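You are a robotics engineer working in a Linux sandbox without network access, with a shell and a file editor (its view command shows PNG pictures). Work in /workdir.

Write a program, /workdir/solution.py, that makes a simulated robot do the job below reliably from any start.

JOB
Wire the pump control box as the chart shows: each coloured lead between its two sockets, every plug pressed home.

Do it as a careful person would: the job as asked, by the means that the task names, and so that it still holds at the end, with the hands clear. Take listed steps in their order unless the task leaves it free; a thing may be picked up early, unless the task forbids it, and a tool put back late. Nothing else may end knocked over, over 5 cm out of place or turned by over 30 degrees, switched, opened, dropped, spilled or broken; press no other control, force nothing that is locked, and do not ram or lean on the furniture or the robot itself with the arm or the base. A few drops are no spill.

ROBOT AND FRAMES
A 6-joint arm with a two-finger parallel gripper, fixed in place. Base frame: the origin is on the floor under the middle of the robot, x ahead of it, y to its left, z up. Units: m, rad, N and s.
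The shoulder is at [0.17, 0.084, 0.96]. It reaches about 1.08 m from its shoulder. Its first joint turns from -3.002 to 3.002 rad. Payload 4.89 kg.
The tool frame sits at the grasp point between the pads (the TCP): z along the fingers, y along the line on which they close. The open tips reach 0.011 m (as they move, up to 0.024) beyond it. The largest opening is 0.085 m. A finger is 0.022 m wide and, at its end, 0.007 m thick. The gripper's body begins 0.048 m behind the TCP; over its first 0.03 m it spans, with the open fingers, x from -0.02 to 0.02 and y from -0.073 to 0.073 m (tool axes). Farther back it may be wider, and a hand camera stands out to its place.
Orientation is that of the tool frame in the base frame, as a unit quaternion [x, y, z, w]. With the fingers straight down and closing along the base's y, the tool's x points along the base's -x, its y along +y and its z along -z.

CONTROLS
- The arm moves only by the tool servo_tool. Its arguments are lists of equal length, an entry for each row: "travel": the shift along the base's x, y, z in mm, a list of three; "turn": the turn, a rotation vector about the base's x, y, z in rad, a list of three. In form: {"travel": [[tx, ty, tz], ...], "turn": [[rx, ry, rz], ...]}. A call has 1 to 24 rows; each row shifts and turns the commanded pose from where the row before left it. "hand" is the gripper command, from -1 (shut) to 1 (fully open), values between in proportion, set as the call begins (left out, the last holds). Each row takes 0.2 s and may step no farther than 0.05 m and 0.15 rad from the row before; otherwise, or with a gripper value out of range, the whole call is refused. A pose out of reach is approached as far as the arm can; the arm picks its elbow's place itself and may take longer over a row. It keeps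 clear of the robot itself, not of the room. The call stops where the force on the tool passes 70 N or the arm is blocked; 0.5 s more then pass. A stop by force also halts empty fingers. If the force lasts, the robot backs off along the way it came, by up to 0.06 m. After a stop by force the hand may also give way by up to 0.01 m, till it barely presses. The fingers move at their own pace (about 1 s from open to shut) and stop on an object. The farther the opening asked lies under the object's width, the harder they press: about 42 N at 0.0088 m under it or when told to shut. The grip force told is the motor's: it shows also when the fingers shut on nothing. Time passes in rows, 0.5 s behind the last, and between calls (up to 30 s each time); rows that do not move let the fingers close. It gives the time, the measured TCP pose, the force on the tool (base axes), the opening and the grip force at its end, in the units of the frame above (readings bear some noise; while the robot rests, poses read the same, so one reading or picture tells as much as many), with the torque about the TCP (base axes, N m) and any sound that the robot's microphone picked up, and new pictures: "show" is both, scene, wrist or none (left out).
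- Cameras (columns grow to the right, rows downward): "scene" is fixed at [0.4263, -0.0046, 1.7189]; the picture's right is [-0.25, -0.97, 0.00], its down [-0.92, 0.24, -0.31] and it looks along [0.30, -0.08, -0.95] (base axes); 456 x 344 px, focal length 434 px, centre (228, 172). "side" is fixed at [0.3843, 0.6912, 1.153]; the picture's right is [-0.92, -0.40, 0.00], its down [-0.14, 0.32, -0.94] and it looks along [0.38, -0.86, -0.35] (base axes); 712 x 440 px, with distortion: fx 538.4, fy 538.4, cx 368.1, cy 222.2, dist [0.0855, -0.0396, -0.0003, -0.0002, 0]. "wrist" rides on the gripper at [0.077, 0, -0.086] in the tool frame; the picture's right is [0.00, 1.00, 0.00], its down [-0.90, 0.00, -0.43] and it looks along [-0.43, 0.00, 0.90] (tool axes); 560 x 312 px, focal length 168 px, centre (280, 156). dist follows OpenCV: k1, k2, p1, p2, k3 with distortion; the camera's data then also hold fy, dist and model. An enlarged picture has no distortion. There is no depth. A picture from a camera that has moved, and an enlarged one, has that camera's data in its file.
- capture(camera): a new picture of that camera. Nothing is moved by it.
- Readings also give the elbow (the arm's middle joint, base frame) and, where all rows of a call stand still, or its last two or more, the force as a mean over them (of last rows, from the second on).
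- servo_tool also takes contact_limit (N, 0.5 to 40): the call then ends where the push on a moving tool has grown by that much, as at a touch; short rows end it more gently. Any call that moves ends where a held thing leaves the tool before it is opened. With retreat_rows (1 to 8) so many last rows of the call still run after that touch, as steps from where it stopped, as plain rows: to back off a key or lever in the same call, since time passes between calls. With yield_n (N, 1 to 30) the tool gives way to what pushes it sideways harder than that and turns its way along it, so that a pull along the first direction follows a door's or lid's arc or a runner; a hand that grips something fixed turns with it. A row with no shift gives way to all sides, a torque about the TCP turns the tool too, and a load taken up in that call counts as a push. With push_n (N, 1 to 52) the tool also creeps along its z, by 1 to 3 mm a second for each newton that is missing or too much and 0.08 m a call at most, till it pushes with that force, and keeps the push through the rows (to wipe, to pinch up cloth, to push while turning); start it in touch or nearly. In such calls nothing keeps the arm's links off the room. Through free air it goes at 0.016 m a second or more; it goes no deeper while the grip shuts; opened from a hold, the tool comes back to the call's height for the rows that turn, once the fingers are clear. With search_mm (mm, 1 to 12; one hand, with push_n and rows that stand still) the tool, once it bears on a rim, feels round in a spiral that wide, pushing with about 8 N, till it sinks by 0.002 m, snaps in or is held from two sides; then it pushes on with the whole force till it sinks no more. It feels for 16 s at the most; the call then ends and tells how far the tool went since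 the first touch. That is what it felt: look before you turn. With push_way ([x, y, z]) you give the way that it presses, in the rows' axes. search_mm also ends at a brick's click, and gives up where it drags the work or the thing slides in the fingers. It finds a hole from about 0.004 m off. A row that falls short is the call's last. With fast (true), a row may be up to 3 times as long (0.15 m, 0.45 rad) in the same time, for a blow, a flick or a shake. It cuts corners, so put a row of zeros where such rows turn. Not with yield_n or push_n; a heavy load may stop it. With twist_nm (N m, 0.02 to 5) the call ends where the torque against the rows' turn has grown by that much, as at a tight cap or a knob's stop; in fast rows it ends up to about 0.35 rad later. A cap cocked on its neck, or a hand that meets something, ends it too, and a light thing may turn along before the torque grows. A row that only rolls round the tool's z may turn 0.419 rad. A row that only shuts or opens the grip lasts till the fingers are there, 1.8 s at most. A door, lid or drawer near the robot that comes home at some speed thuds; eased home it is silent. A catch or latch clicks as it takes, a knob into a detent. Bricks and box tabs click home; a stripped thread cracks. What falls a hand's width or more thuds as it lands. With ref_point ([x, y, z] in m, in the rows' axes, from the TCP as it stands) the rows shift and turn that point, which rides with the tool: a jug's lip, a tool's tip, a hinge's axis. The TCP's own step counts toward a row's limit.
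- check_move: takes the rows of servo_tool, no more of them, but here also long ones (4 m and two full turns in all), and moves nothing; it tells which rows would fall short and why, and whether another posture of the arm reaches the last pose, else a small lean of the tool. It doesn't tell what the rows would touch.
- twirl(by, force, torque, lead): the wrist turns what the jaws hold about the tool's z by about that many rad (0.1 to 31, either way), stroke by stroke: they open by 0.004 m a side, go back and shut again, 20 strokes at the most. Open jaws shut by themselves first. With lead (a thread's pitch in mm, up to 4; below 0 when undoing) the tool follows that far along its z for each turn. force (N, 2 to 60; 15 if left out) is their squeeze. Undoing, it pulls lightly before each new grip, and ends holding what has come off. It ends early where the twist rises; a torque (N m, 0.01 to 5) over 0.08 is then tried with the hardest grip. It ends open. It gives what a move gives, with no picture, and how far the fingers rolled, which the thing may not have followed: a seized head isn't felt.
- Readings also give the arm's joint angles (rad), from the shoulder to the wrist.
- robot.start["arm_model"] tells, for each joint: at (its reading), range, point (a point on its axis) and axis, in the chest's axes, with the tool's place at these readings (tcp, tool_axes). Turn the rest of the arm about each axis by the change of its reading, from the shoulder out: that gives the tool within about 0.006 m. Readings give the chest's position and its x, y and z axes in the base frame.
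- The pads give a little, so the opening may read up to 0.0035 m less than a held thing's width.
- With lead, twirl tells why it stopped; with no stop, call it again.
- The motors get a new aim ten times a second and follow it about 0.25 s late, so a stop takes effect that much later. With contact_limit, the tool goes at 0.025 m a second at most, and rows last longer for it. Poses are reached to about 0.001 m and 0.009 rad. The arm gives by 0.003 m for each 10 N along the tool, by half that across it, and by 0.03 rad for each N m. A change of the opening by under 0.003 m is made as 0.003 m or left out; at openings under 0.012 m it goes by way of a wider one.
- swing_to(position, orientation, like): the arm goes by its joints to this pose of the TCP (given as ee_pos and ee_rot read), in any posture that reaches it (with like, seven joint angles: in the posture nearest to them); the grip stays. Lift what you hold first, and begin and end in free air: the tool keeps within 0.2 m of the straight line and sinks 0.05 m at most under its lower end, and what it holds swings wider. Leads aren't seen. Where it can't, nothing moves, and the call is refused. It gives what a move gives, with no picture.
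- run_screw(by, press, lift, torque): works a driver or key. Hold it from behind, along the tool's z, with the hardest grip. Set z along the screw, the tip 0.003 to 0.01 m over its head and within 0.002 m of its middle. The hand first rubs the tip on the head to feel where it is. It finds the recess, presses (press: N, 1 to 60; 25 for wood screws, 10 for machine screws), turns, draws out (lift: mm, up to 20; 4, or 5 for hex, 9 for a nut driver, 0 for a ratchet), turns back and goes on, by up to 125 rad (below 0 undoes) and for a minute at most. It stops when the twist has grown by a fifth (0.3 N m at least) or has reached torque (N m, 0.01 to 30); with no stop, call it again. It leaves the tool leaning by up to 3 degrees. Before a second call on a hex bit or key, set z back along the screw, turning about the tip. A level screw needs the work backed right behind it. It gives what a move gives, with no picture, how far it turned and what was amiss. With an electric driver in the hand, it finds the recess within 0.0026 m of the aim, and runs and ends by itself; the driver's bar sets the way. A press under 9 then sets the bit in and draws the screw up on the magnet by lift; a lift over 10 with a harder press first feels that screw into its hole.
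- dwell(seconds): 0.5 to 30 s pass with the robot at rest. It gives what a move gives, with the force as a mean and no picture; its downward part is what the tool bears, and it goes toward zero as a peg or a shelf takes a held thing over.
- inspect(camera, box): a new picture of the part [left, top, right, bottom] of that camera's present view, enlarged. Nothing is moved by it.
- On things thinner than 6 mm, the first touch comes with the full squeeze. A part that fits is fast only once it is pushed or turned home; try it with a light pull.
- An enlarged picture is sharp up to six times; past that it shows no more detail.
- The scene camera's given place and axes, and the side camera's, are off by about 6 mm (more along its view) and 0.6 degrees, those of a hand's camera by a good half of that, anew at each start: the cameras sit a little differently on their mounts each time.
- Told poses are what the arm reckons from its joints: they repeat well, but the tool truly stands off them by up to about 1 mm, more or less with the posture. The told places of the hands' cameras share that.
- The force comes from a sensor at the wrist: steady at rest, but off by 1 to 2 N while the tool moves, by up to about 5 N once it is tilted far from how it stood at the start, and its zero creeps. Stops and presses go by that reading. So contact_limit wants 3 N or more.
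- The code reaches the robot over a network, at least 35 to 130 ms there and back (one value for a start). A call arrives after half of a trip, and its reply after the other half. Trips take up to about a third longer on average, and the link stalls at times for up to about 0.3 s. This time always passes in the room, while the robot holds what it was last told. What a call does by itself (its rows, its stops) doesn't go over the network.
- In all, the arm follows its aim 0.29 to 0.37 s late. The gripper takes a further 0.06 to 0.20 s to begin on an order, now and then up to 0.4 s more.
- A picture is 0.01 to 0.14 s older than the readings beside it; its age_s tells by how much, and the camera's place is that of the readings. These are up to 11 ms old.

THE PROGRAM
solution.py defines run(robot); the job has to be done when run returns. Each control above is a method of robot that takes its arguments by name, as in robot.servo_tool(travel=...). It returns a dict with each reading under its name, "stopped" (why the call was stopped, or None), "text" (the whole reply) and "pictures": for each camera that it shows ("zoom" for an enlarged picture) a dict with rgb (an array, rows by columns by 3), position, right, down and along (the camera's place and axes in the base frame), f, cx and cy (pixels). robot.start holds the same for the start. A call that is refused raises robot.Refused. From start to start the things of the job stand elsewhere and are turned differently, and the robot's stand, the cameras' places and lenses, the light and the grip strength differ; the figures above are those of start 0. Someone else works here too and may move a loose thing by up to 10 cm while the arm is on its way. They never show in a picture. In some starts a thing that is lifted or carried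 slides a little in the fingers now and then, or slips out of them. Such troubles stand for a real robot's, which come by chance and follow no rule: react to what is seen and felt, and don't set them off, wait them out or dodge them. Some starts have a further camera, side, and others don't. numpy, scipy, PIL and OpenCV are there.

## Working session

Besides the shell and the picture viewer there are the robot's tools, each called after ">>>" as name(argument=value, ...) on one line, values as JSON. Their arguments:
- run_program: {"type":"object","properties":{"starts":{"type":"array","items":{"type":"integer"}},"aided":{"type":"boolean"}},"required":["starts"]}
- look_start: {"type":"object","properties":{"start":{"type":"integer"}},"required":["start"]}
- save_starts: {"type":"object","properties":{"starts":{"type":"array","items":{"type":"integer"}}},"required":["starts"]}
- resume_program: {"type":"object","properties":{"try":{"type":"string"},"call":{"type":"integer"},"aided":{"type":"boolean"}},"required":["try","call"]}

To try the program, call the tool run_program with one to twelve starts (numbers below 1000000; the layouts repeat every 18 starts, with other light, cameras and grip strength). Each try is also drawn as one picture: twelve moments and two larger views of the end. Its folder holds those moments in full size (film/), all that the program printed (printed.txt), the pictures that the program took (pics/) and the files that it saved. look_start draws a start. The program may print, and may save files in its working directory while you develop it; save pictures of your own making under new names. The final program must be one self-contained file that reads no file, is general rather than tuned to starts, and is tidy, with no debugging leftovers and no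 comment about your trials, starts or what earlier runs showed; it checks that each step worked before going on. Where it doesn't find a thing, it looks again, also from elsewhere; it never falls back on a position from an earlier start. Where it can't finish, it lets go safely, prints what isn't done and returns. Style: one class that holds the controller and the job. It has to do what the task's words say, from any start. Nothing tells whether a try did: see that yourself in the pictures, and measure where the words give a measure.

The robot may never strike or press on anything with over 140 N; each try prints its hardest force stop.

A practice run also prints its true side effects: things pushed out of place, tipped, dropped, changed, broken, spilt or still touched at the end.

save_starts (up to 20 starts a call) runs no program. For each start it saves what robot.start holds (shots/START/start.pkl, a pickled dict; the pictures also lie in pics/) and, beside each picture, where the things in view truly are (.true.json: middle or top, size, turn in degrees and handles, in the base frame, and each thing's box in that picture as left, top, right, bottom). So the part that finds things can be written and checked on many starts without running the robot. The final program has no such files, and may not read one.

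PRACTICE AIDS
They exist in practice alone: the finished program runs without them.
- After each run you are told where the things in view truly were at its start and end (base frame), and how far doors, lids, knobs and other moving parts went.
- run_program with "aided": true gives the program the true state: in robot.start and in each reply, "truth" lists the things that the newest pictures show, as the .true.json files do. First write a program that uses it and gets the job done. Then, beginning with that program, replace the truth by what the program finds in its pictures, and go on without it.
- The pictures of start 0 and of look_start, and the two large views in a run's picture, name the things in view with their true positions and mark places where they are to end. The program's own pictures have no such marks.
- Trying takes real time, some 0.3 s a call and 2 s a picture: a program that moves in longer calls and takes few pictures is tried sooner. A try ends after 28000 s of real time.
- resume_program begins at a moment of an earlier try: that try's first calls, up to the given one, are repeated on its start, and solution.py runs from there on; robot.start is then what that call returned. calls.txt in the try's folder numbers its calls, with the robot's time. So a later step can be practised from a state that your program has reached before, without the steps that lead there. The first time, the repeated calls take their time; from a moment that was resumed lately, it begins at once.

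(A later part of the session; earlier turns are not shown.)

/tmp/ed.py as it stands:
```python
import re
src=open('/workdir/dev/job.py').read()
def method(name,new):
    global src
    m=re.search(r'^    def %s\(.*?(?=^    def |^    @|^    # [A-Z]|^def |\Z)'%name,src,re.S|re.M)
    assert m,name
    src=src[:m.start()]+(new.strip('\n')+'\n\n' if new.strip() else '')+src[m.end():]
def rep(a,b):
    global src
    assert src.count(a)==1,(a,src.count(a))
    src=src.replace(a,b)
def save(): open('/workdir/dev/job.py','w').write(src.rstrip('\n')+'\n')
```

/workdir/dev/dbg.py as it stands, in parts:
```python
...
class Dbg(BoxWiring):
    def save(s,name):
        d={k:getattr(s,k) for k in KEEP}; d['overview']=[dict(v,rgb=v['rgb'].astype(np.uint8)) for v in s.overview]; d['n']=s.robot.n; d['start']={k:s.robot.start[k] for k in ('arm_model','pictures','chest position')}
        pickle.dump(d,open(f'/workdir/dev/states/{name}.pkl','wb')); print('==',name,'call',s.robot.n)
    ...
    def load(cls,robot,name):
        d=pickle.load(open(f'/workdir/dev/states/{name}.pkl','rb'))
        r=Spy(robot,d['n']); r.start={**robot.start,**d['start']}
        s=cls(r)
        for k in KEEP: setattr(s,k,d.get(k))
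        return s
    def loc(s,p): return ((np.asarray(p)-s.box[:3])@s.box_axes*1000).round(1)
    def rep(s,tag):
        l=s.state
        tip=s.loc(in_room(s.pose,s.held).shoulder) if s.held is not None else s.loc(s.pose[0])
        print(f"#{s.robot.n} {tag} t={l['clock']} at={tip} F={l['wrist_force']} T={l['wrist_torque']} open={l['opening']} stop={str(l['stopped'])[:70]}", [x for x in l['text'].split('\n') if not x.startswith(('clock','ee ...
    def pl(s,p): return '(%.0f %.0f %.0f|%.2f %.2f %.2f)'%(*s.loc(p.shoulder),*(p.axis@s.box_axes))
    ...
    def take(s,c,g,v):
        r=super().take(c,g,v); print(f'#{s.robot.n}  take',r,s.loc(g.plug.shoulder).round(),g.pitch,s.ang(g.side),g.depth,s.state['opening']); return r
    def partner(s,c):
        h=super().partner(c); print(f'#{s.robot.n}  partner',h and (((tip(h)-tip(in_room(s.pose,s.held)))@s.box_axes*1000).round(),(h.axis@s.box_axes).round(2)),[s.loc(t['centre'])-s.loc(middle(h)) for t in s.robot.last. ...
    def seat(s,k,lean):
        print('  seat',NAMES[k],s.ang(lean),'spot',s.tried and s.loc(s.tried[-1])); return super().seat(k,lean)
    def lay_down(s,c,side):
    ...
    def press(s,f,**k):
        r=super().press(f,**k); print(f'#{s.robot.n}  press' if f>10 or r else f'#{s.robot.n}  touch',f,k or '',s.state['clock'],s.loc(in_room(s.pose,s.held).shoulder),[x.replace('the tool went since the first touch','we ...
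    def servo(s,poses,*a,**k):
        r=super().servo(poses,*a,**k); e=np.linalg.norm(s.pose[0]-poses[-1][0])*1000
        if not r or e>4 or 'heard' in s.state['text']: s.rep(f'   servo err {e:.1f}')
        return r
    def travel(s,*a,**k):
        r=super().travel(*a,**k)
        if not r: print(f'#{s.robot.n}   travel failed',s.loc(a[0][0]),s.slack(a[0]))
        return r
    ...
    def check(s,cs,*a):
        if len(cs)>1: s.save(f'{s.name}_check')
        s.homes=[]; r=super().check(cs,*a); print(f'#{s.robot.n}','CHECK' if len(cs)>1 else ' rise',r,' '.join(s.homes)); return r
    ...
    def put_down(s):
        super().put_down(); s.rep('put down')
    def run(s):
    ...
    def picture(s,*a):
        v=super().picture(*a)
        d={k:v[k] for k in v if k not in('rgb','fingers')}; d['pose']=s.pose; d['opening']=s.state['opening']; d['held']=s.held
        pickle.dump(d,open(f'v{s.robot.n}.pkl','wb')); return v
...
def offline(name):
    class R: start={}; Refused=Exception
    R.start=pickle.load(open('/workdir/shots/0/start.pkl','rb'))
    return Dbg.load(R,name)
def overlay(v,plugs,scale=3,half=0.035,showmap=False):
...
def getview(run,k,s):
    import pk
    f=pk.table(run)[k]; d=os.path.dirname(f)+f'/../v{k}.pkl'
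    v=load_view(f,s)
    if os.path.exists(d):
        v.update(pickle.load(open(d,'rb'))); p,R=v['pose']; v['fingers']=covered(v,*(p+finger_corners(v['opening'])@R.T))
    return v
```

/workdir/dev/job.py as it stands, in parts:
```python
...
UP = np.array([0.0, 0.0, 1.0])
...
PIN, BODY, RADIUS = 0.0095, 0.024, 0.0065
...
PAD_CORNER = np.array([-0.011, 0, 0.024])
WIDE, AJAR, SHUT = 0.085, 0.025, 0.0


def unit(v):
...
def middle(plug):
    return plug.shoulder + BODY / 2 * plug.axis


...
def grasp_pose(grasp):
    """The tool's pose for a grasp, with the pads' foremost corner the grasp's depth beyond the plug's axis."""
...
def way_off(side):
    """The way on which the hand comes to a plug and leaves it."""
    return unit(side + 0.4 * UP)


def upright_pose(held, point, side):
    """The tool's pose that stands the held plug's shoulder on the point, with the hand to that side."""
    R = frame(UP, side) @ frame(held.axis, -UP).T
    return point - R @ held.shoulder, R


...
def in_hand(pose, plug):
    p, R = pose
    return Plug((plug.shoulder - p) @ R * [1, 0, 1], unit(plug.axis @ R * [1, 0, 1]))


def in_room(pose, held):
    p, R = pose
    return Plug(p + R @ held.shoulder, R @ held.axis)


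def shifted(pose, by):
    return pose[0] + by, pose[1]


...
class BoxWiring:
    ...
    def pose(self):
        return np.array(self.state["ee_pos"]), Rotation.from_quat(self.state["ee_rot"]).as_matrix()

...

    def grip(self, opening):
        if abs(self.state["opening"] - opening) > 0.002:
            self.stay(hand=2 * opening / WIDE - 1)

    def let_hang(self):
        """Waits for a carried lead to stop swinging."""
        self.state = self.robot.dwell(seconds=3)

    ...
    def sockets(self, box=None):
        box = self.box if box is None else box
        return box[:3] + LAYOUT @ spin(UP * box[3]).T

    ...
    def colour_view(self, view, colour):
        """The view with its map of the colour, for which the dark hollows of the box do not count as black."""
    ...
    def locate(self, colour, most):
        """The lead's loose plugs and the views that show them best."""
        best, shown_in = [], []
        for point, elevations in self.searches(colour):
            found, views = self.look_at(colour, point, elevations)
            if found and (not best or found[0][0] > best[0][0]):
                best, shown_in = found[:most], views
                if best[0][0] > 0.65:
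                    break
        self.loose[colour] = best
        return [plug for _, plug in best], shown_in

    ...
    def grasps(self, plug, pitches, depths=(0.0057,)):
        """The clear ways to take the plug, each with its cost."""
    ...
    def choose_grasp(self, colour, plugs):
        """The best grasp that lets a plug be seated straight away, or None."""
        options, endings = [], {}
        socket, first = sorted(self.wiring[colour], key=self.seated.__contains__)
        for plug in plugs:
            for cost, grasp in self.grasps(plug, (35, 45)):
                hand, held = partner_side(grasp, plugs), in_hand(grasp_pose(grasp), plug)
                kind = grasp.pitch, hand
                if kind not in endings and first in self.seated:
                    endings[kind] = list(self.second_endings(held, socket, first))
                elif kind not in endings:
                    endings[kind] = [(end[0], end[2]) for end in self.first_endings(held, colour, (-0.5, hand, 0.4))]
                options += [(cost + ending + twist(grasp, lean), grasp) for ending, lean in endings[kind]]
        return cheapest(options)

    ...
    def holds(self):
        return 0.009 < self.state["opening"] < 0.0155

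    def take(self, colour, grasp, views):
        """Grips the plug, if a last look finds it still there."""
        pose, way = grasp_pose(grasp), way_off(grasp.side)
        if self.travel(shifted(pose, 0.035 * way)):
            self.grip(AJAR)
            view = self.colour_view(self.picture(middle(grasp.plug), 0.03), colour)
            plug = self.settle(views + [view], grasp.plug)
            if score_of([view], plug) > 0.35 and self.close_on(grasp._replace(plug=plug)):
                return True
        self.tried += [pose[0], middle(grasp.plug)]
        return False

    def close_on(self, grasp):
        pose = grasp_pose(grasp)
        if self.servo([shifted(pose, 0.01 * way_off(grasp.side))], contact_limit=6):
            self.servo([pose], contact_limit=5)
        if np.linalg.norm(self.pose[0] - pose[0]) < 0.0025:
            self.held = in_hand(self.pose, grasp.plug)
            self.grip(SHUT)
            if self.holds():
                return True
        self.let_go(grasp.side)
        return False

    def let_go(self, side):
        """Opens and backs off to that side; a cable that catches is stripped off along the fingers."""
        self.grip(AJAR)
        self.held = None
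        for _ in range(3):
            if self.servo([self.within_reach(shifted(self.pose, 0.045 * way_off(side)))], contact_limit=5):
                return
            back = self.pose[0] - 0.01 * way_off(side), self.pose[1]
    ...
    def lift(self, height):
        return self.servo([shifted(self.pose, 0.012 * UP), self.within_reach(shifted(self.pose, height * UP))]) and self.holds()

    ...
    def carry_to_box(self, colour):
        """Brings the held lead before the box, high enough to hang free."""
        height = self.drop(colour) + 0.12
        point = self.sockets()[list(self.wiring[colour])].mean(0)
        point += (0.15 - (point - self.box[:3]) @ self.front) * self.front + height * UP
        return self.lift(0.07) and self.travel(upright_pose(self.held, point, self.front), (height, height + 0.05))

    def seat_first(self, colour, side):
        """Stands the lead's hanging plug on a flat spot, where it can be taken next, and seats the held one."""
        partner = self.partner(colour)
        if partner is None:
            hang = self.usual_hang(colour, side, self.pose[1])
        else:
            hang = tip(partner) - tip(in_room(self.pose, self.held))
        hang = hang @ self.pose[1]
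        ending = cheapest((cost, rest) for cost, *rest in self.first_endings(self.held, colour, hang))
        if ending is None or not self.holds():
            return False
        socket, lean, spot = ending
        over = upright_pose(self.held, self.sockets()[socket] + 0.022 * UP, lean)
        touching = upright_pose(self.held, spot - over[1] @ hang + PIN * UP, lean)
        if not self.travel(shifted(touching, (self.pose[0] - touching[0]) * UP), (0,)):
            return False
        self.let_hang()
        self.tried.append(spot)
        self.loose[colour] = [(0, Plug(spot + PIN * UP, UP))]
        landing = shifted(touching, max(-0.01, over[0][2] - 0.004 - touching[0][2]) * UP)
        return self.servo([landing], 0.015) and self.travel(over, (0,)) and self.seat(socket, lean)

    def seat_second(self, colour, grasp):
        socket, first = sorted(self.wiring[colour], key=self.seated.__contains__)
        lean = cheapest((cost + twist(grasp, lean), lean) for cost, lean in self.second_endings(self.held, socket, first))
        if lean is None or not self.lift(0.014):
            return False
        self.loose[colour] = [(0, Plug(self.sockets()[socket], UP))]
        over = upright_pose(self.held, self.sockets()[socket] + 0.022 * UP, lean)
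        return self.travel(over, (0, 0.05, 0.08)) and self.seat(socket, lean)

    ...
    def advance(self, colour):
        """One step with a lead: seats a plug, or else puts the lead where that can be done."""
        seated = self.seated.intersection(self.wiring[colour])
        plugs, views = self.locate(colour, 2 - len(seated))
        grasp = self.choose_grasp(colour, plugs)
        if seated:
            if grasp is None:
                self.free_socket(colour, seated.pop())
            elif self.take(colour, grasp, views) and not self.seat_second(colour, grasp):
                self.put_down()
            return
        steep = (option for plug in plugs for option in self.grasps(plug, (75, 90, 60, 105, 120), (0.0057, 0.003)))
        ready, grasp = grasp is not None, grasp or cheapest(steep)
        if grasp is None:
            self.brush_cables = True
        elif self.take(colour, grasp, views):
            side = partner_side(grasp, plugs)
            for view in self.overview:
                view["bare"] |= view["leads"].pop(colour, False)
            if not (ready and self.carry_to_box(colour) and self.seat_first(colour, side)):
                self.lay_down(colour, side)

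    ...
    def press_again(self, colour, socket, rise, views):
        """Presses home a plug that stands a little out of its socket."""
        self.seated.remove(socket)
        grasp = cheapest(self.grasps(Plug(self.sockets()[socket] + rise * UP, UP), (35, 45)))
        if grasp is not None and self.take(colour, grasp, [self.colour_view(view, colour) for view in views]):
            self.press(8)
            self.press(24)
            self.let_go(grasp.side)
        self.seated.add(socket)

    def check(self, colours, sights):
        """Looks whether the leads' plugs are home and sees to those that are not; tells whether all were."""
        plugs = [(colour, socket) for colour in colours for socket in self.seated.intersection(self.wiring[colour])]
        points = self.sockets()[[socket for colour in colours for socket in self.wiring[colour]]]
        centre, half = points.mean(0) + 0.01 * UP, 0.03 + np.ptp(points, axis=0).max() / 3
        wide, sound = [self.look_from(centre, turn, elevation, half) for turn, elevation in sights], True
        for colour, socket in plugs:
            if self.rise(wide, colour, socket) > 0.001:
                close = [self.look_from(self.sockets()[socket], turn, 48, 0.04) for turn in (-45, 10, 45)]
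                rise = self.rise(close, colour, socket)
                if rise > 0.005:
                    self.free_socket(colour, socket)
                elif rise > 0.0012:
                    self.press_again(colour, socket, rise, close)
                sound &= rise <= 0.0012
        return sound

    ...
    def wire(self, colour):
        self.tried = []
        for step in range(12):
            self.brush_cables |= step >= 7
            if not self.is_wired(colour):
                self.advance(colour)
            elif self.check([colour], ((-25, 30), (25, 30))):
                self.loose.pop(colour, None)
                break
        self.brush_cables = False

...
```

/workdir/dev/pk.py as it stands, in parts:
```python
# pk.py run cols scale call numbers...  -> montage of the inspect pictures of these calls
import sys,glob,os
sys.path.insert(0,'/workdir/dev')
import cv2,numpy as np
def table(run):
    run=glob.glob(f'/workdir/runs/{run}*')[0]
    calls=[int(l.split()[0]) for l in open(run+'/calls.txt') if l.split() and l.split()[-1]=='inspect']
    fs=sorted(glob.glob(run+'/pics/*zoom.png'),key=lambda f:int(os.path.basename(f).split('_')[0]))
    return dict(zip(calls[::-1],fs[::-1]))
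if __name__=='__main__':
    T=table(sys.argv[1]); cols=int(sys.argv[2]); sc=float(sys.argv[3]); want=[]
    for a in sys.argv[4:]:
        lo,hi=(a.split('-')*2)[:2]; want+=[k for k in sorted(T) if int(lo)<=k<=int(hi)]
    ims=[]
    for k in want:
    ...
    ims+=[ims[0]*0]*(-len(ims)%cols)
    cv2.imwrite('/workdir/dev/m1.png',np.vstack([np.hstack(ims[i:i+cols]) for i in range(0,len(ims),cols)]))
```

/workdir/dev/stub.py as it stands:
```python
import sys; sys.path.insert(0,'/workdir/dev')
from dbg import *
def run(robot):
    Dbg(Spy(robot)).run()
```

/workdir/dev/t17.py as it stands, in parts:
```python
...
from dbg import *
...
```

View /workdir/dev/m2.png

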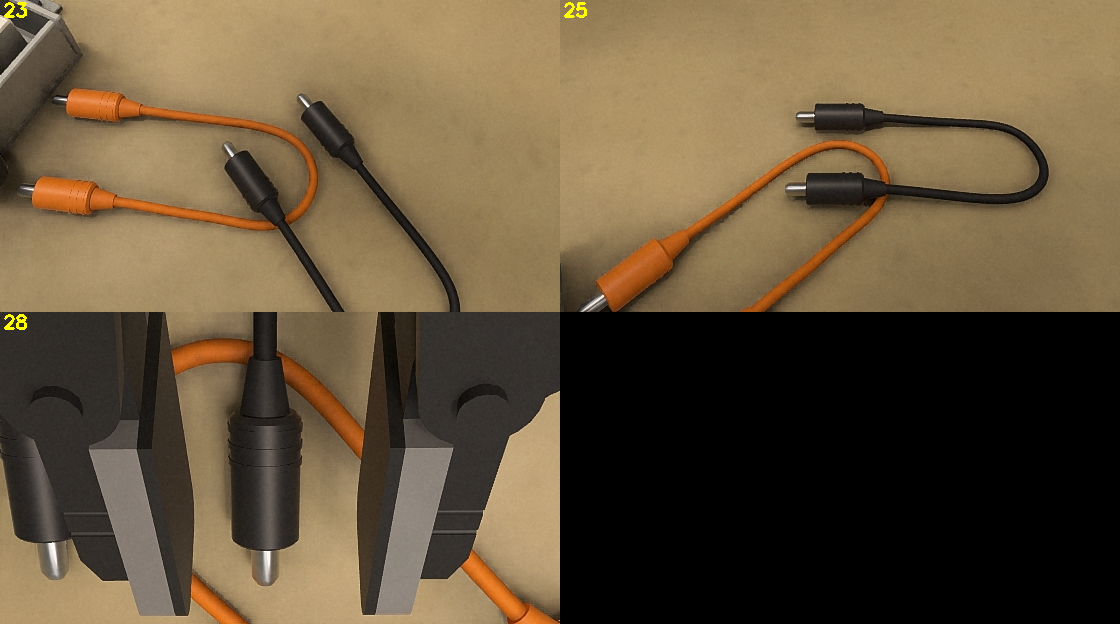

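```bash
cd /workdir; ls shots | tr '\n' ' '; python3 - <<'EOF'
import cv2,glob,numpy as np
ims=[]
for k in range(18):
    f=glob.glob(f'/workdir/shots/{k}/pics/*scene.png') or glob.glob(f'/workdir/shots/{k}/*scene.png')
    im=cv2.imread(f[0])[40:300,40:420]; im=cv2.resize(im,None,fx=1.05,fy=1.05); cv2.putText(im,str(k),(3,16),0,0.6,(0,255,255),2); ims.append(im)
ims+=[ims[0]*0]*2
cv2.imwrite('/workdir/dev/m1.png',np.vstack([np.hstack(ims[i:i+4]) for i in range(0,20,4)]))
EOF
python3 -c "
import cv2; print(cv2.imread('/workdir/runs/020_start5/film/07_255s.png').shape)"
```

```text
0 1 10 11 12 13 14 15 16 17 2 3 4 5 6 7 8 9 (400, 640, 3)
```

View /workdir/dev/m1.png

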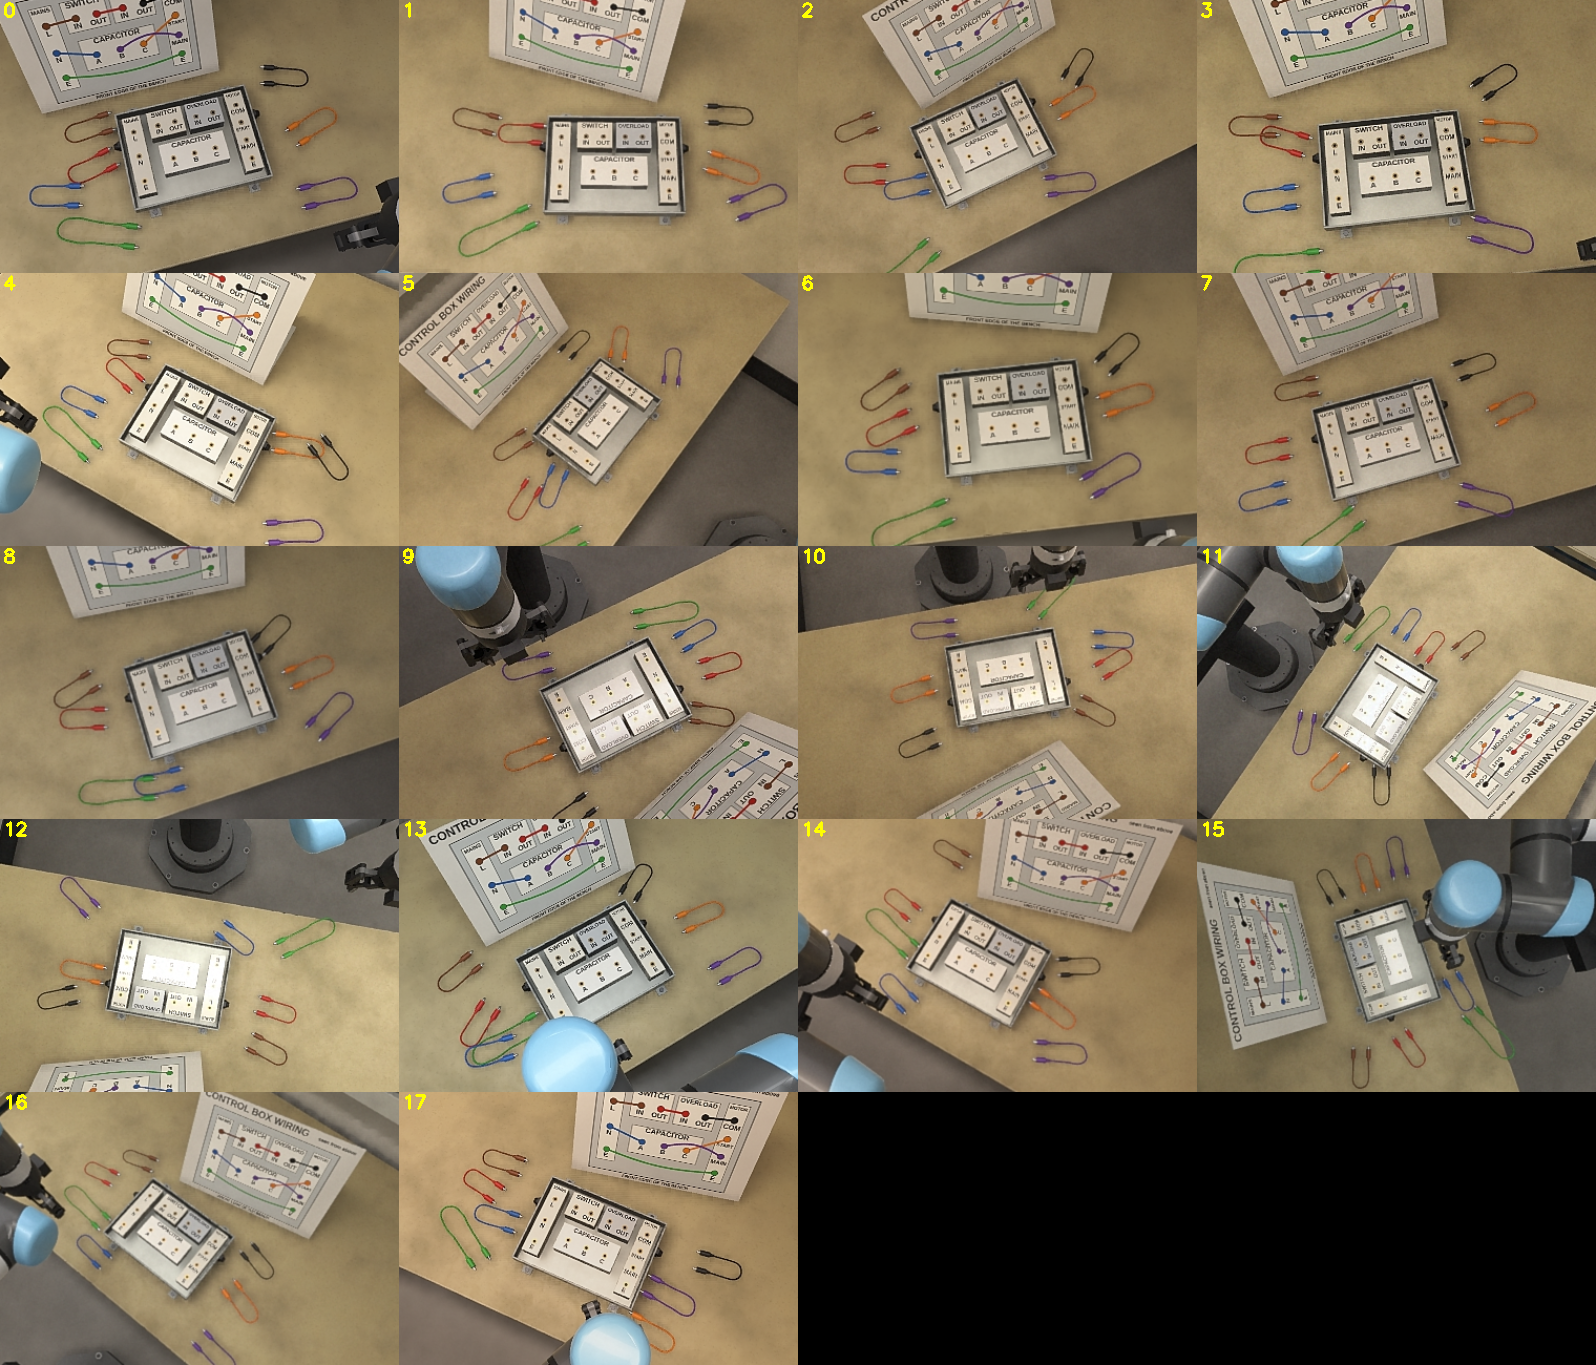

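```bash
cd /workdir; sed -n 112,127p runs/020_start5/calls.txt | cut -c1-100; cat > solution.py <<'EOF'
import sys; sys.path.insert(0,'/workdir/dev')
from dbg import *
def run(robot):
    s=Dbg.load(robot,'020_start5_red')
    s.held=pickle.load(open('/workdir/runs/020_start5/v120.pkl','rb'))['held']
    s.state=s.robot.dwell(seconds=0.5)
    p=in_room(s.pose,s.held); print(s.pl(p))
    v=s.colour_view(s.picture(middle(p),0.03),'red')
    print([(t['name'],s.loc(t.get('centre',t.get('middle')))) for t in s.robot.last.get('truth',[]) if 'red' in t['name']])
    cv2.imwrite('/workdir/dev/m1.png',overlay(v,[p],4)[::-1,::-1])
EOF
```

```text
112 204.9 s inspect
113 207.0 s servo_tool
114 208.1 s servo_tool
115 209.5 s servo_tool
116 210.9 s servo_tool
117 215.9 s servo_tool
118 219.5 s dwell
119 219.6 s inspect
120 220.4 s inspect
121 223.0 s servo_tool
122 226.5 s dwell
123 228.9 s servo_tool
124 229.8 s servo_tool
125 231.1 s servo_tool
126 233.5 s servo_tool
127 235.9 s servo_tool
```

>>> resume_program(try="020_start5", call=125, aided=true)

```text
start 5: the program ran to its end; ended at 232 s after 2 calls; force stops 0; side effects: cb red lead b is still touched; picture: runs/021_start5/film.png
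truly, at the start (base frame, m): brown lead middle [0.909, 0.303, 0.743]; brown plug middle [0.91, 0.239, 0.746], turned -18.0 degrees; brown plug middle [0.87, 0.252, 0.746], turned -18.0 degrees; red lead middle [0.778, 0.394, 0.743]; red plug middle [0.807, 0.337, 0.746], turned 8.0 degrees; red plug middle [0.765, 0.331, 0.746], turned 8.0 degrees; blue lead middle [0.738, 0.32, 0.743]; blue plug middle [0.777, 0.266, 0.746], turned 15.0 degrees; blue plug middle [0.737, 0.255, 0.746], turned 15.0 degrees; green lead middle [0.649, 0.44, 0.742]; green plug middle [0.629, 0.347, 0.746], turned -25.0 degrees; green plug middle [0.591, 0.365, 0.746], turned -25.0 degrees; black lead middle [0.969, -0.095, 0.743]; black plug middle [0.991, -0.035, 0.746], turned 0.0 degrees; black plug middle [0.949, -0.034, 0.746], turned 0.0 degrees; orange lead middle [0.878, -0.176, 0.743]
truly, at the end (base frame, m): brown lead middle [0.909, 0.303, 0.743]; brown plug middle [0.91, 0.239, 0.746], turned -18.0 degrees; brown plug middle [0.87, 0.252, 0.746], turned -18.0 degrees; red lead middle [0.83, 0.081, 0.863]; red plug middle [0.829, 0.055, 0.803], turned -149.0 degrees; red plug middle [0.815, 0.105, 0.805], turned -156.0 degrees; blue lead middle [0.743, 0.322, 0.743]; blue plug middle [0.777, 0.265, 0.746], turned 10.0 degrees; blue plug middle [0.737, 0.256, 0.746], turned 10.0 degrees; green lead middle [0.649, 0.44, 0.742]; green plug middle [0.629, 0.347, 0.746], turned -25.0 degrees; green plug middle [0.591, 0.365, 0.746], turned -25.0 degrees; black lead middle [0.83, -0.009, 0.854]; black plug middle [0.823, 0.018, 0.794], turned 26.0 degrees; black plug middle [0.828, -0.036, 0.794], turned 38.0 degrees; orange lead middle [0.878, -0.176, 0.743]
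(53 25 12|0.00 -0.00 1.00)
[('red lead', array([60.6,  1.6, 82.1])), ('red plug', array([ 59.6, -24.4,  22.1])), ('red plug', array([45.6, 25.5, 24.1]))]
```

View /workdir/dev/m1.png

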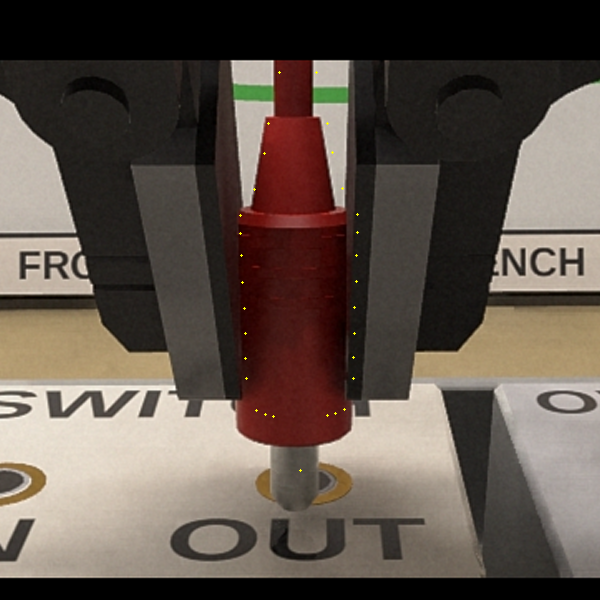

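```bash
cd /workdir; cat > dev/t18.py <<'EOF'
import sys; sys.path.insert(0,'/workdir/dev')
from dbg import *
import pk
s=offline('020_start5_red'); ims=[]
for k in (50,119,120,160,218):
    v=getview('020_start5',k,s)
    p=in_room(v['pose'],v['held']); ims.append(overlay(v,[p],2)[::-1,::-1])
cv2.imwrite('/workdir/dev/m1.png',np.hstack(ims))
EOF
python3 dev/t18.py
```

```text
(no output)
```

View /workdir/dev/m1.png

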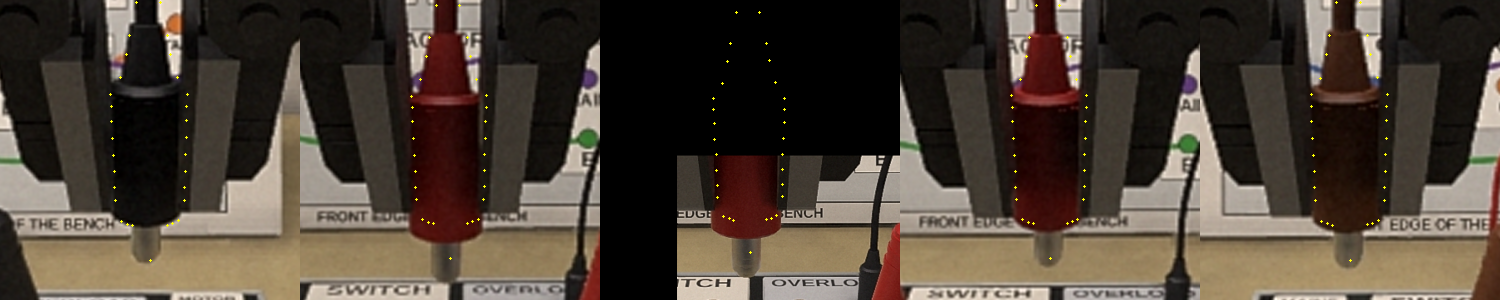

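```bash
cd /workdir; cat > solution.py <<'EOF'
import sys; sys.path.insert(0,'/workdir/dev')
from dbg import *
def run(robot):
    s=Dbg.load(robot,'020_start5_red')
    s.held=pickle.load(open('/workdir/runs/020_start5/v120.pkl','rb'))['held']
    ims=[]
    def show():
        p=in_room(s.pose,s.held)
        v=s.picture(middle(p),0.03); v['map']=0
        d=[((np.array(t.get('centre',t.get('middle')))-middle(p))@s.pose[1]*1000).round(1) for t in s.robot.last.get('truth',[]) if 'red plug' in t['name']]
        print(s.state['clock'],s.state['opening'],min(d,key=np.linalg.norm) if d else None)
        ims.append(overlay(v,[p],2)[::-1,::-1])
    s.state=s.robot.dwell(seconds=0.5); show()
    s.lift(0.07); show()
    s.carry_to_box('red'); show()
    s.let_hang(); show()
    cv2.imwrite('/workdir/dev/m1.png',np.hstack(ims))
EOF
```

```text
(no output)
```

>>> resume_program(try="020_start5", call=115, aided=true)

```text
start 5: the program ran to its end; ended at 222 s after 9 calls; force stops 0; side effects: cb red lead b is still touched; picture: runs/022_start5/film.png
truly, at the start (base frame, m): brown lead middle [0.909, 0.303, 0.743]; brown plug middle [0.91, 0.239, 0.746], turned -18.0 degrees; brown plug middle [0.87, 0.252, 0.746], turned -18.0 degrees; red lead middle [0.778, 0.394, 0.743]; red plug middle [0.807, 0.337, 0.746], turned 8.0 degrees; red plug middle [0.765, 0.331, 0.746], turned 8.0 degrees; blue lead middle [0.738, 0.32, 0.743]; blue plug middle [0.777, 0.266, 0.746], turned 15.0 degrees; blue plug middle [0.737, 0.255, 0.746], turned 15.0 degrees; green lead middle [0.649, 0.44, 0.742]; green plug middle [0.629, 0.347, 0.746], turned -25.0 degrees; green plug middle [0.591, 0.365, 0.746], turned -25.0 degrees; black lead middle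 [0.969, -0.095, 0.743]; black plug middle [0.991, -0.035, 0.746], turned 0.0 degrees; black plug middle [0.949, -0.034, 0.746], turned 0.0 degrees; orange lead middle [0.878, -0.176, 0.743]
truly, at the end (base frame, m): brown lead middle [0.909, 0.303, 0.743]; brown plug middle [0.91, 0.239, 0.746], turned -18.0 degrees; brown plug middle [0.87, 0.252, 0.746], turned -18.0 degrees; red lead middle [0.633, 0.052, 0.973]; red plug middle [0.632, 0.048, 0.901], turned -143.0 degrees; red plug middle [0.613, 0.081, 0.933], turned -157.0 degrees; blue lead middle [0.743, 0.322, 0.743]; blue plug middle [0.777, 0.265, 0.746], turned 10.0 degrees; blue plug middle [0.737, 0.256, 0.746], turned 10.0 degrees; green lead middle [0.649, 0.44, 0.742]; green plug middle [0.629, 0.347, 0.746], turned -25.0 degrees; green plug middle [0.591, 0.365, 0.746], turned -25.0 degrees; black lead middle [0.83, -0.009, 0.854]; black plug middle [0.823, 0.018, 0.794], turned 26.0 degrees; black plug middle [0.828, -0.036, 0.794], turned 38.0 degrees; orange lead middle [0.878, -0.176, 0.743]
210.6 0.012 [ 6.4 -0.4 -4.4]
212.0 0.012 [ 6.   0.6 -4.6]
218.2 0.012 [ 5.6  1.  -3.9]
221.9 0.012 [ 5.5  0.9 -4.1]
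```

View /workdir/dev/m1.png

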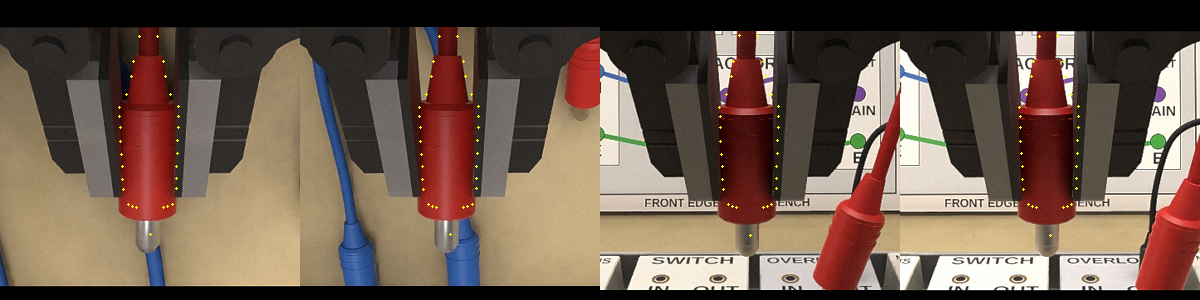

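```bash
cd /workdir; cat > /tmp/e2.py <<'EOF'
exec(open('/tmp/ed.py').read())
rep('''    def grip(self, opening):''','''    def ease_off(self):
        """Takes the load off a hand that has pressed down."""
        for _ in range(3):
            if self.state["wrist_force"][2] > 4:
                self.servo([shifted(self.pose, GIVE * self.state["wrist_force"][2] * UP)])

    def grip(self, opening):''')
rep('''WIDE, AJAR, SHUT = 0.085, 0.025, 0.0
''','''WIDE, AJAR, SHUT = 0.085, 0.025, 0.0
GIVE = 0.0003  # of the arm, in m for each N
''')
method('seat','''
    def seat(self, colour, socket, lean):
        """Presses the held plug home and lets go of it; a plug that sits askew in the fingers is tried further along."""
        for along, options in [(off, {}) for off in (0, -0.004, 0.004, -0.008, 0.008, -0.012)] + [(0, {"search_mm": 6})]:
            over = upright_pose(self.held, self.sockets()[socket] + along * lean + (PIN + 0.002) * UP, lean)
            self.servo([shifted(over, (self.pose[0] - over[0]) * UP), over], 0.015, contact_limit=8)
            if not self.holds():
                return False
            snapped, touched = self.press(8, **options), self.pose[0][2]
            snapped = snapped or self.press(22)
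            sank = touched - self.pose[0][2] > 0.003
            snapped = snapped or sank and self.press(30)
            self.ease_off()
            if snapped or sank:
                self.seated.add(socket)
                self.let_go(lean)
                if not snapped:
                    self.check([colour])
                return True
            self.servo([shifted(self.pose, (max(0, over[0][2] - self.pose[0][2]) + 0.005) * UP)])
        return False
''')
rep("self.travel(over, (0,)) and self.seat(socket, lean)","self.travel(over, (0,)) and self.seat(colour, socket, lean)")
rep("(0, 0.05, 0.08)) and self.seat(socket, lean)","(0, 0.05, 0.08)) and self.seat(colour, socket, lean)")
rep('''            self.press(24)
''','''            self.press(24)
            self.ease_off()
''')
rep("def check(self, colours, sights):","def check(self, colours, sights=((-25, 30), (25, 30))):")
rep("self.check([colour], ((-25, 30), (25, 30)))","self.check([colour])")
method('close_on','''
    def close_on(self, grasp):
        """Shuts the fingers on the plug, less deeply where a cable beside it is in their way."""
        pose = grasp_pose(grasp)
        if self.servo([shifted(pose, 0.01 * way_off(grasp.side))], contact_limit=6):
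            self.servo([pose], contact_limit=5)
        while hold_depth(in_hand(self.pose, grasp.plug)) > 0.0012:
            self.held = in_hand(self.pose, grasp.plug)
            self.grip(SHUT)
            if self.holds():
                return True
            if self.state["opening"] < RADIUS:
                break
            self.grip(AJAR)
            if not self.servo([shifted(self.pose, 0.0035 * grasp.side)], contact_limit=5):
                break
        self.let_go(grasp.side)
        return False
''')
rep('''def in_room(pose, held):''','''def hold_depth(held):
    """How far the pads' foremost corner reaches beyond the held plug's axis."""
    return np.cross(held.axis, PAD_CORNER - held.shoulder)[1]


def in_room(pose, held):''')
rep('''            if not (ready and self.carry_to_box''','''            ready &= hold_depth(self.held) > 0.0035
            if not (ready and self.carry_to_box''')
rep("for cost, grasp in self.grasps(plug, (35, 45)):","for cost, grasp in self.grasps(plug, (35, 45, 25)):")
rep("best[0][0] > 0.65","best[0][0] > 0.6")
save()
s=open('/workdir/dev/dbg.py').read()
s=s.replace("def seat(s,k,lean):","def seat(s,c,k,lean):").replace("return super().seat(k,lean)","return super().seat(c,k,lean)")
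s=s.replace("s.loc(in_room(s.pose,s.held).shoulder),[x.replace('the tool went","s.loc(in_room(s.pose,s.held).shoulder),s.state['wrist_force'][2],[x.replace('the tool went")
s=s.replace("        if not r or e>4 or 'heard' in s.state['text']:","        if not r or e>4 and f0<4 or 'heard' in s.state['text']:").replace("        r=super().servo(poses,*a,**k);","        f0=s.state['wrist_force'][2]; r=super().servo(poses,*a,**k);")
s=s.replace("g.depth,s.state['opening'])","round(hold_depth(s.held)*1000,1) if r else '',s.state['opening'])")
s=s.replace("    def rep(s,tag):\n        l=s.state","    def rep(s,tag):\n        l=dict(s.state); l['stopped']=l['stopped'] and ('TOUCH' if 'as much as' in l['stopped'] else l['stopped'])").replace("'elbow','chest'))])","'elbow','chest','stopped'))])")
open('/workdir/dev/dbg.py','w').write(s)
EOF
python3 /tmp/e2.py; cat > dev/odd.py <<'EOF'
# odd.py run... : prints only the leads that did not go the plain way
import sys,glob,re
for pat in sys.argv[1:]:
  for d in sorted(glob.glob(f'/workdir/runs/{pat}'+('' if 'start' in pat else '*'))):
    try: t=open(d+'/log.txt').read()
    except OSError: continue
    print('=====',d.split('/')[-1])
    for b in re.split(r'(?m)^(?===)',t)[1:]:
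        if 'check call' in b.split('\n')[0] and 'CHECK True' in b: continue
        lay=b.count(' laid ')
        if b.count(' look ')>2+lay or b.count(' press ')!=2 or b.count('servo err')>lay or 'False' in b or 'None [' in b.replace('stop=None','') or 'failed' in b or lay>1:
            L=[l for l in b.strip().split('\n') if ' touch 8' not in l and 'put down' not in l]
            L=[re.sub(r' T=\[.*?\]|array|went: |heard: | \[\]$','',l) for l in L]; L=[re.sub(r'\s+',' ',l).replace('[ ','[').replace('. ',' ').replace('.]',']')[:150] for l in L]
            print('\n'.join(L[:45]+(['...']+L[-3:] if len(L)>45 else [])))
EOF
cp dev/stub.py solution.py; python3 dev/t17.py | head -2
```

```text
#21  partner (array([ 12.,  28., -29.]), array([-0.19,  0.16,  0.97])) []
1.2421250343322754
```

>>> run_program(starts=[4,5])

```text
start 4: the program ran to its end; ended at 1669 s after 1018 calls; force stops 0; side effects: none; picture: runs/023_start4/film.png
truly, at the start (base frame, m): brown lead middle [0.771, 0.263, 0.743]; brown plug middle [0.813, 0.216, 0.746], turned 22.0 degrees; brown plug middle [0.775, 0.198, 0.746], turned 22.0 degrees; red lead middle [0.718, 0.238, 0.743]; red plug middle [0.722, 0.174, 0.746], turned -16.0 degrees; red plug middle [0.681, 0.187, 0.746], turned -16.0 degrees; blue lead middle [0.602, 0.292, 0.743]; blue plug middle [0.625, 0.23, 0.746], turned 2.0 degrees; blue plug middle [0.583, 0.229, 0.746], turned 2.0 degrees; green lead middle [0.528, 0.272, 0.742]; green plug middle [0.526, 0.177, 0.746], turned -14.0 degrees; green plug middle [0.485, 0.187, 0.746], turned -14.0 degrees; black lead middle [0.744, -0.34, 0.743]; black plug middle [0.79, -0.297, 0.746], turned -27.0 degrees; black plug middle [0.754, -0.277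, 0.746], turned -31.0 degrees; orange lead middle [0.755, -0.264, 0.743]
truly, at the end (base frame, m): brown lead middle [0.726, 0.068, 0.854]; brown plug middle [0.723, 0.042, 0.794], turned -170.0 degrees; brown plug middle [0.721, 0.096, 0.794], turned -172.0 degrees; red lead middle [0.729, -0.021, 0.854]; red plug middle [0.723, -0.044, 0.794], turned -161.0 degrees; red plug middle [0.724, 0.004, 0.794], turned -172.0 degrees; blue lead middle [0.659, 0.06, 0.855]; blue plug middle [0.643, 0.026, 0.794], turned -159.0 degrees; blue plug middle [0.665, 0.096, 0.794], turned -172.0 degrees; green lead middle [0.622, -0.023, 0.847]; green plug middle [0.609, 0.095, 0.794], turned 114.0 degrees; green plug middle [0.602, -0.136, 0.794], turned 166.0 degrees; black lead middle [0.809, -0.119, 0.79]; black plug middle [0.749, -0.109, 0.764], turned 58.0 degrees; black plug middle [0.758, -0.145, 0.788], turned 94.0 degrees; orange lead middle [0.671, -0.095, 0.856]
looks 98 surveys 33 presses 13 laid 2 take-fails 1 no-partner 0 freed 1 again 0 pops 1 servo 3 travel 5
#544 CHECK True red:1.0 red:1.3 red:0.4 bro:0.2 bro:0.7 ora:1.1 ora:-0.3 ora:1.1 ora:0.3 blu:0.8 blu:0.3 pur:0.8 pur:0.5 gre:-0.5 gre:0.5
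#767 CHECK True red:0.9 red:1.1 red:0.4 bro:0.3 bro:0.7 ora:1.1 ora:-0.1 ora:1.0 blu:0.8 blu:0.3 pur:0.8 pur:0.3 gre:-0.1 gre:0.7
#1017 CHECK True red:0.6 red:1.1 red:0.4 bro:0.7 bro:0.9 ora:1.1 ora:-0.2 ora:0.9 blu:0.5 blu:0.4 pur:0.7 pur:0.4 gre:-0.1 gre:0.5
Not done: no plug is home in overload OUT, motor COM.

start 5: the program ran to its end; ended at 786 s after 441 calls; force stops 0; side effects: none; picture: runs/023_start5/film.png
truly, at the start (base frame, m): brown lead middle [0.909, 0.303, 0.743]; brown plug middle [0.91, 0.239, 0.746], turned -18.0 degrees; brown plug middle [0.87, 0.252, 0.746], turned -18.0 degrees; red lead middle [0.778, 0.394, 0.743]; red plug middle [0.807, 0.337, 0.746], turned 8.0 degrees; red plug middle [0.765, 0.331, 0.746], turned 8.0 degrees; blue lead middle [0.738, 0.32, 0.743]; blue plug middle [0.777, 0.266, 0.746], turned 15.0 degrees; blue plug middle [0.737, 0.255, 0.746], turned 15.0 degrees; green lead middle [0.649, 0.44, 0.742]; green plug middle [0.629, 0.347, 0.746], turned -25.0 degrees; green plug middle [0.591, 0.365, 0.746], turned -25.0 degrees; black lead middle [0.969, -0.095, 0.743]; black plug middle [0.991, -0.035, 0.746], turned 0.0 degrees; black plug middle [0.949, -0.034, 0.746], turned 0.0 degrees; orange lead middle [0.878, -0.176, 0.743]
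truly, at the end (base frame, m): brown lead middle [0.827, 0.169, 0.854]; brown plug middle [0.823, 0.142, 0.794], turned -162.0 degrees; brown plug middle [0.821, 0.196, 0.794], turned -172.0 degrees; red lead middle [0.828, 0.081, 0.854]; red plug middle [0.823, 0.056, 0.794], turned -136.0 degrees; red plug middle [0.823, 0.104, 0.794], turned -158.0 degrees; blue lead middle [0.76, 0.161, 0.855]; blue plug middle [0.743, 0.126, 0.794], turned 169.0 degrees; blue plug middle [0.765, 0.196, 0.794], turned 158.0 degrees; green lead middle [0.723, 0.077, 0.834]; green plug middle [0.702, -0.036, 0.794], turned -71.0 degrees; green plug middle [0.709, 0.196, 0.794], turned 113.0 degrees; black lead middle [0.832, -0.008, 0.854]; black plug middle [0.824, 0.018, 0.794], turned 26.0 degrees; black plug middle [0.828, -0.036, 0.794], turned 37.0 degrees; orange lead middle [0.773, 0.002, 0.857]
looks 17 surveys 1 presses 15 laid 3 take-fails 0 no-partner 0 freed 0 again 0 pops 0 servo 3 travel 0
#440 CHECK True bla:0.9 bla:0.6 red:1.1 red:0.3 red:1.1 red:0.0 bro:0.8 bro:0.9 ora:1.1 ora:0.4 ora:1.2 ora:0.7 blu:0.8 blu:0.8 pur:0.6 pur:0.3 gre:0.6 gre:-0.2
All leads are wired as the chart shows.
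```

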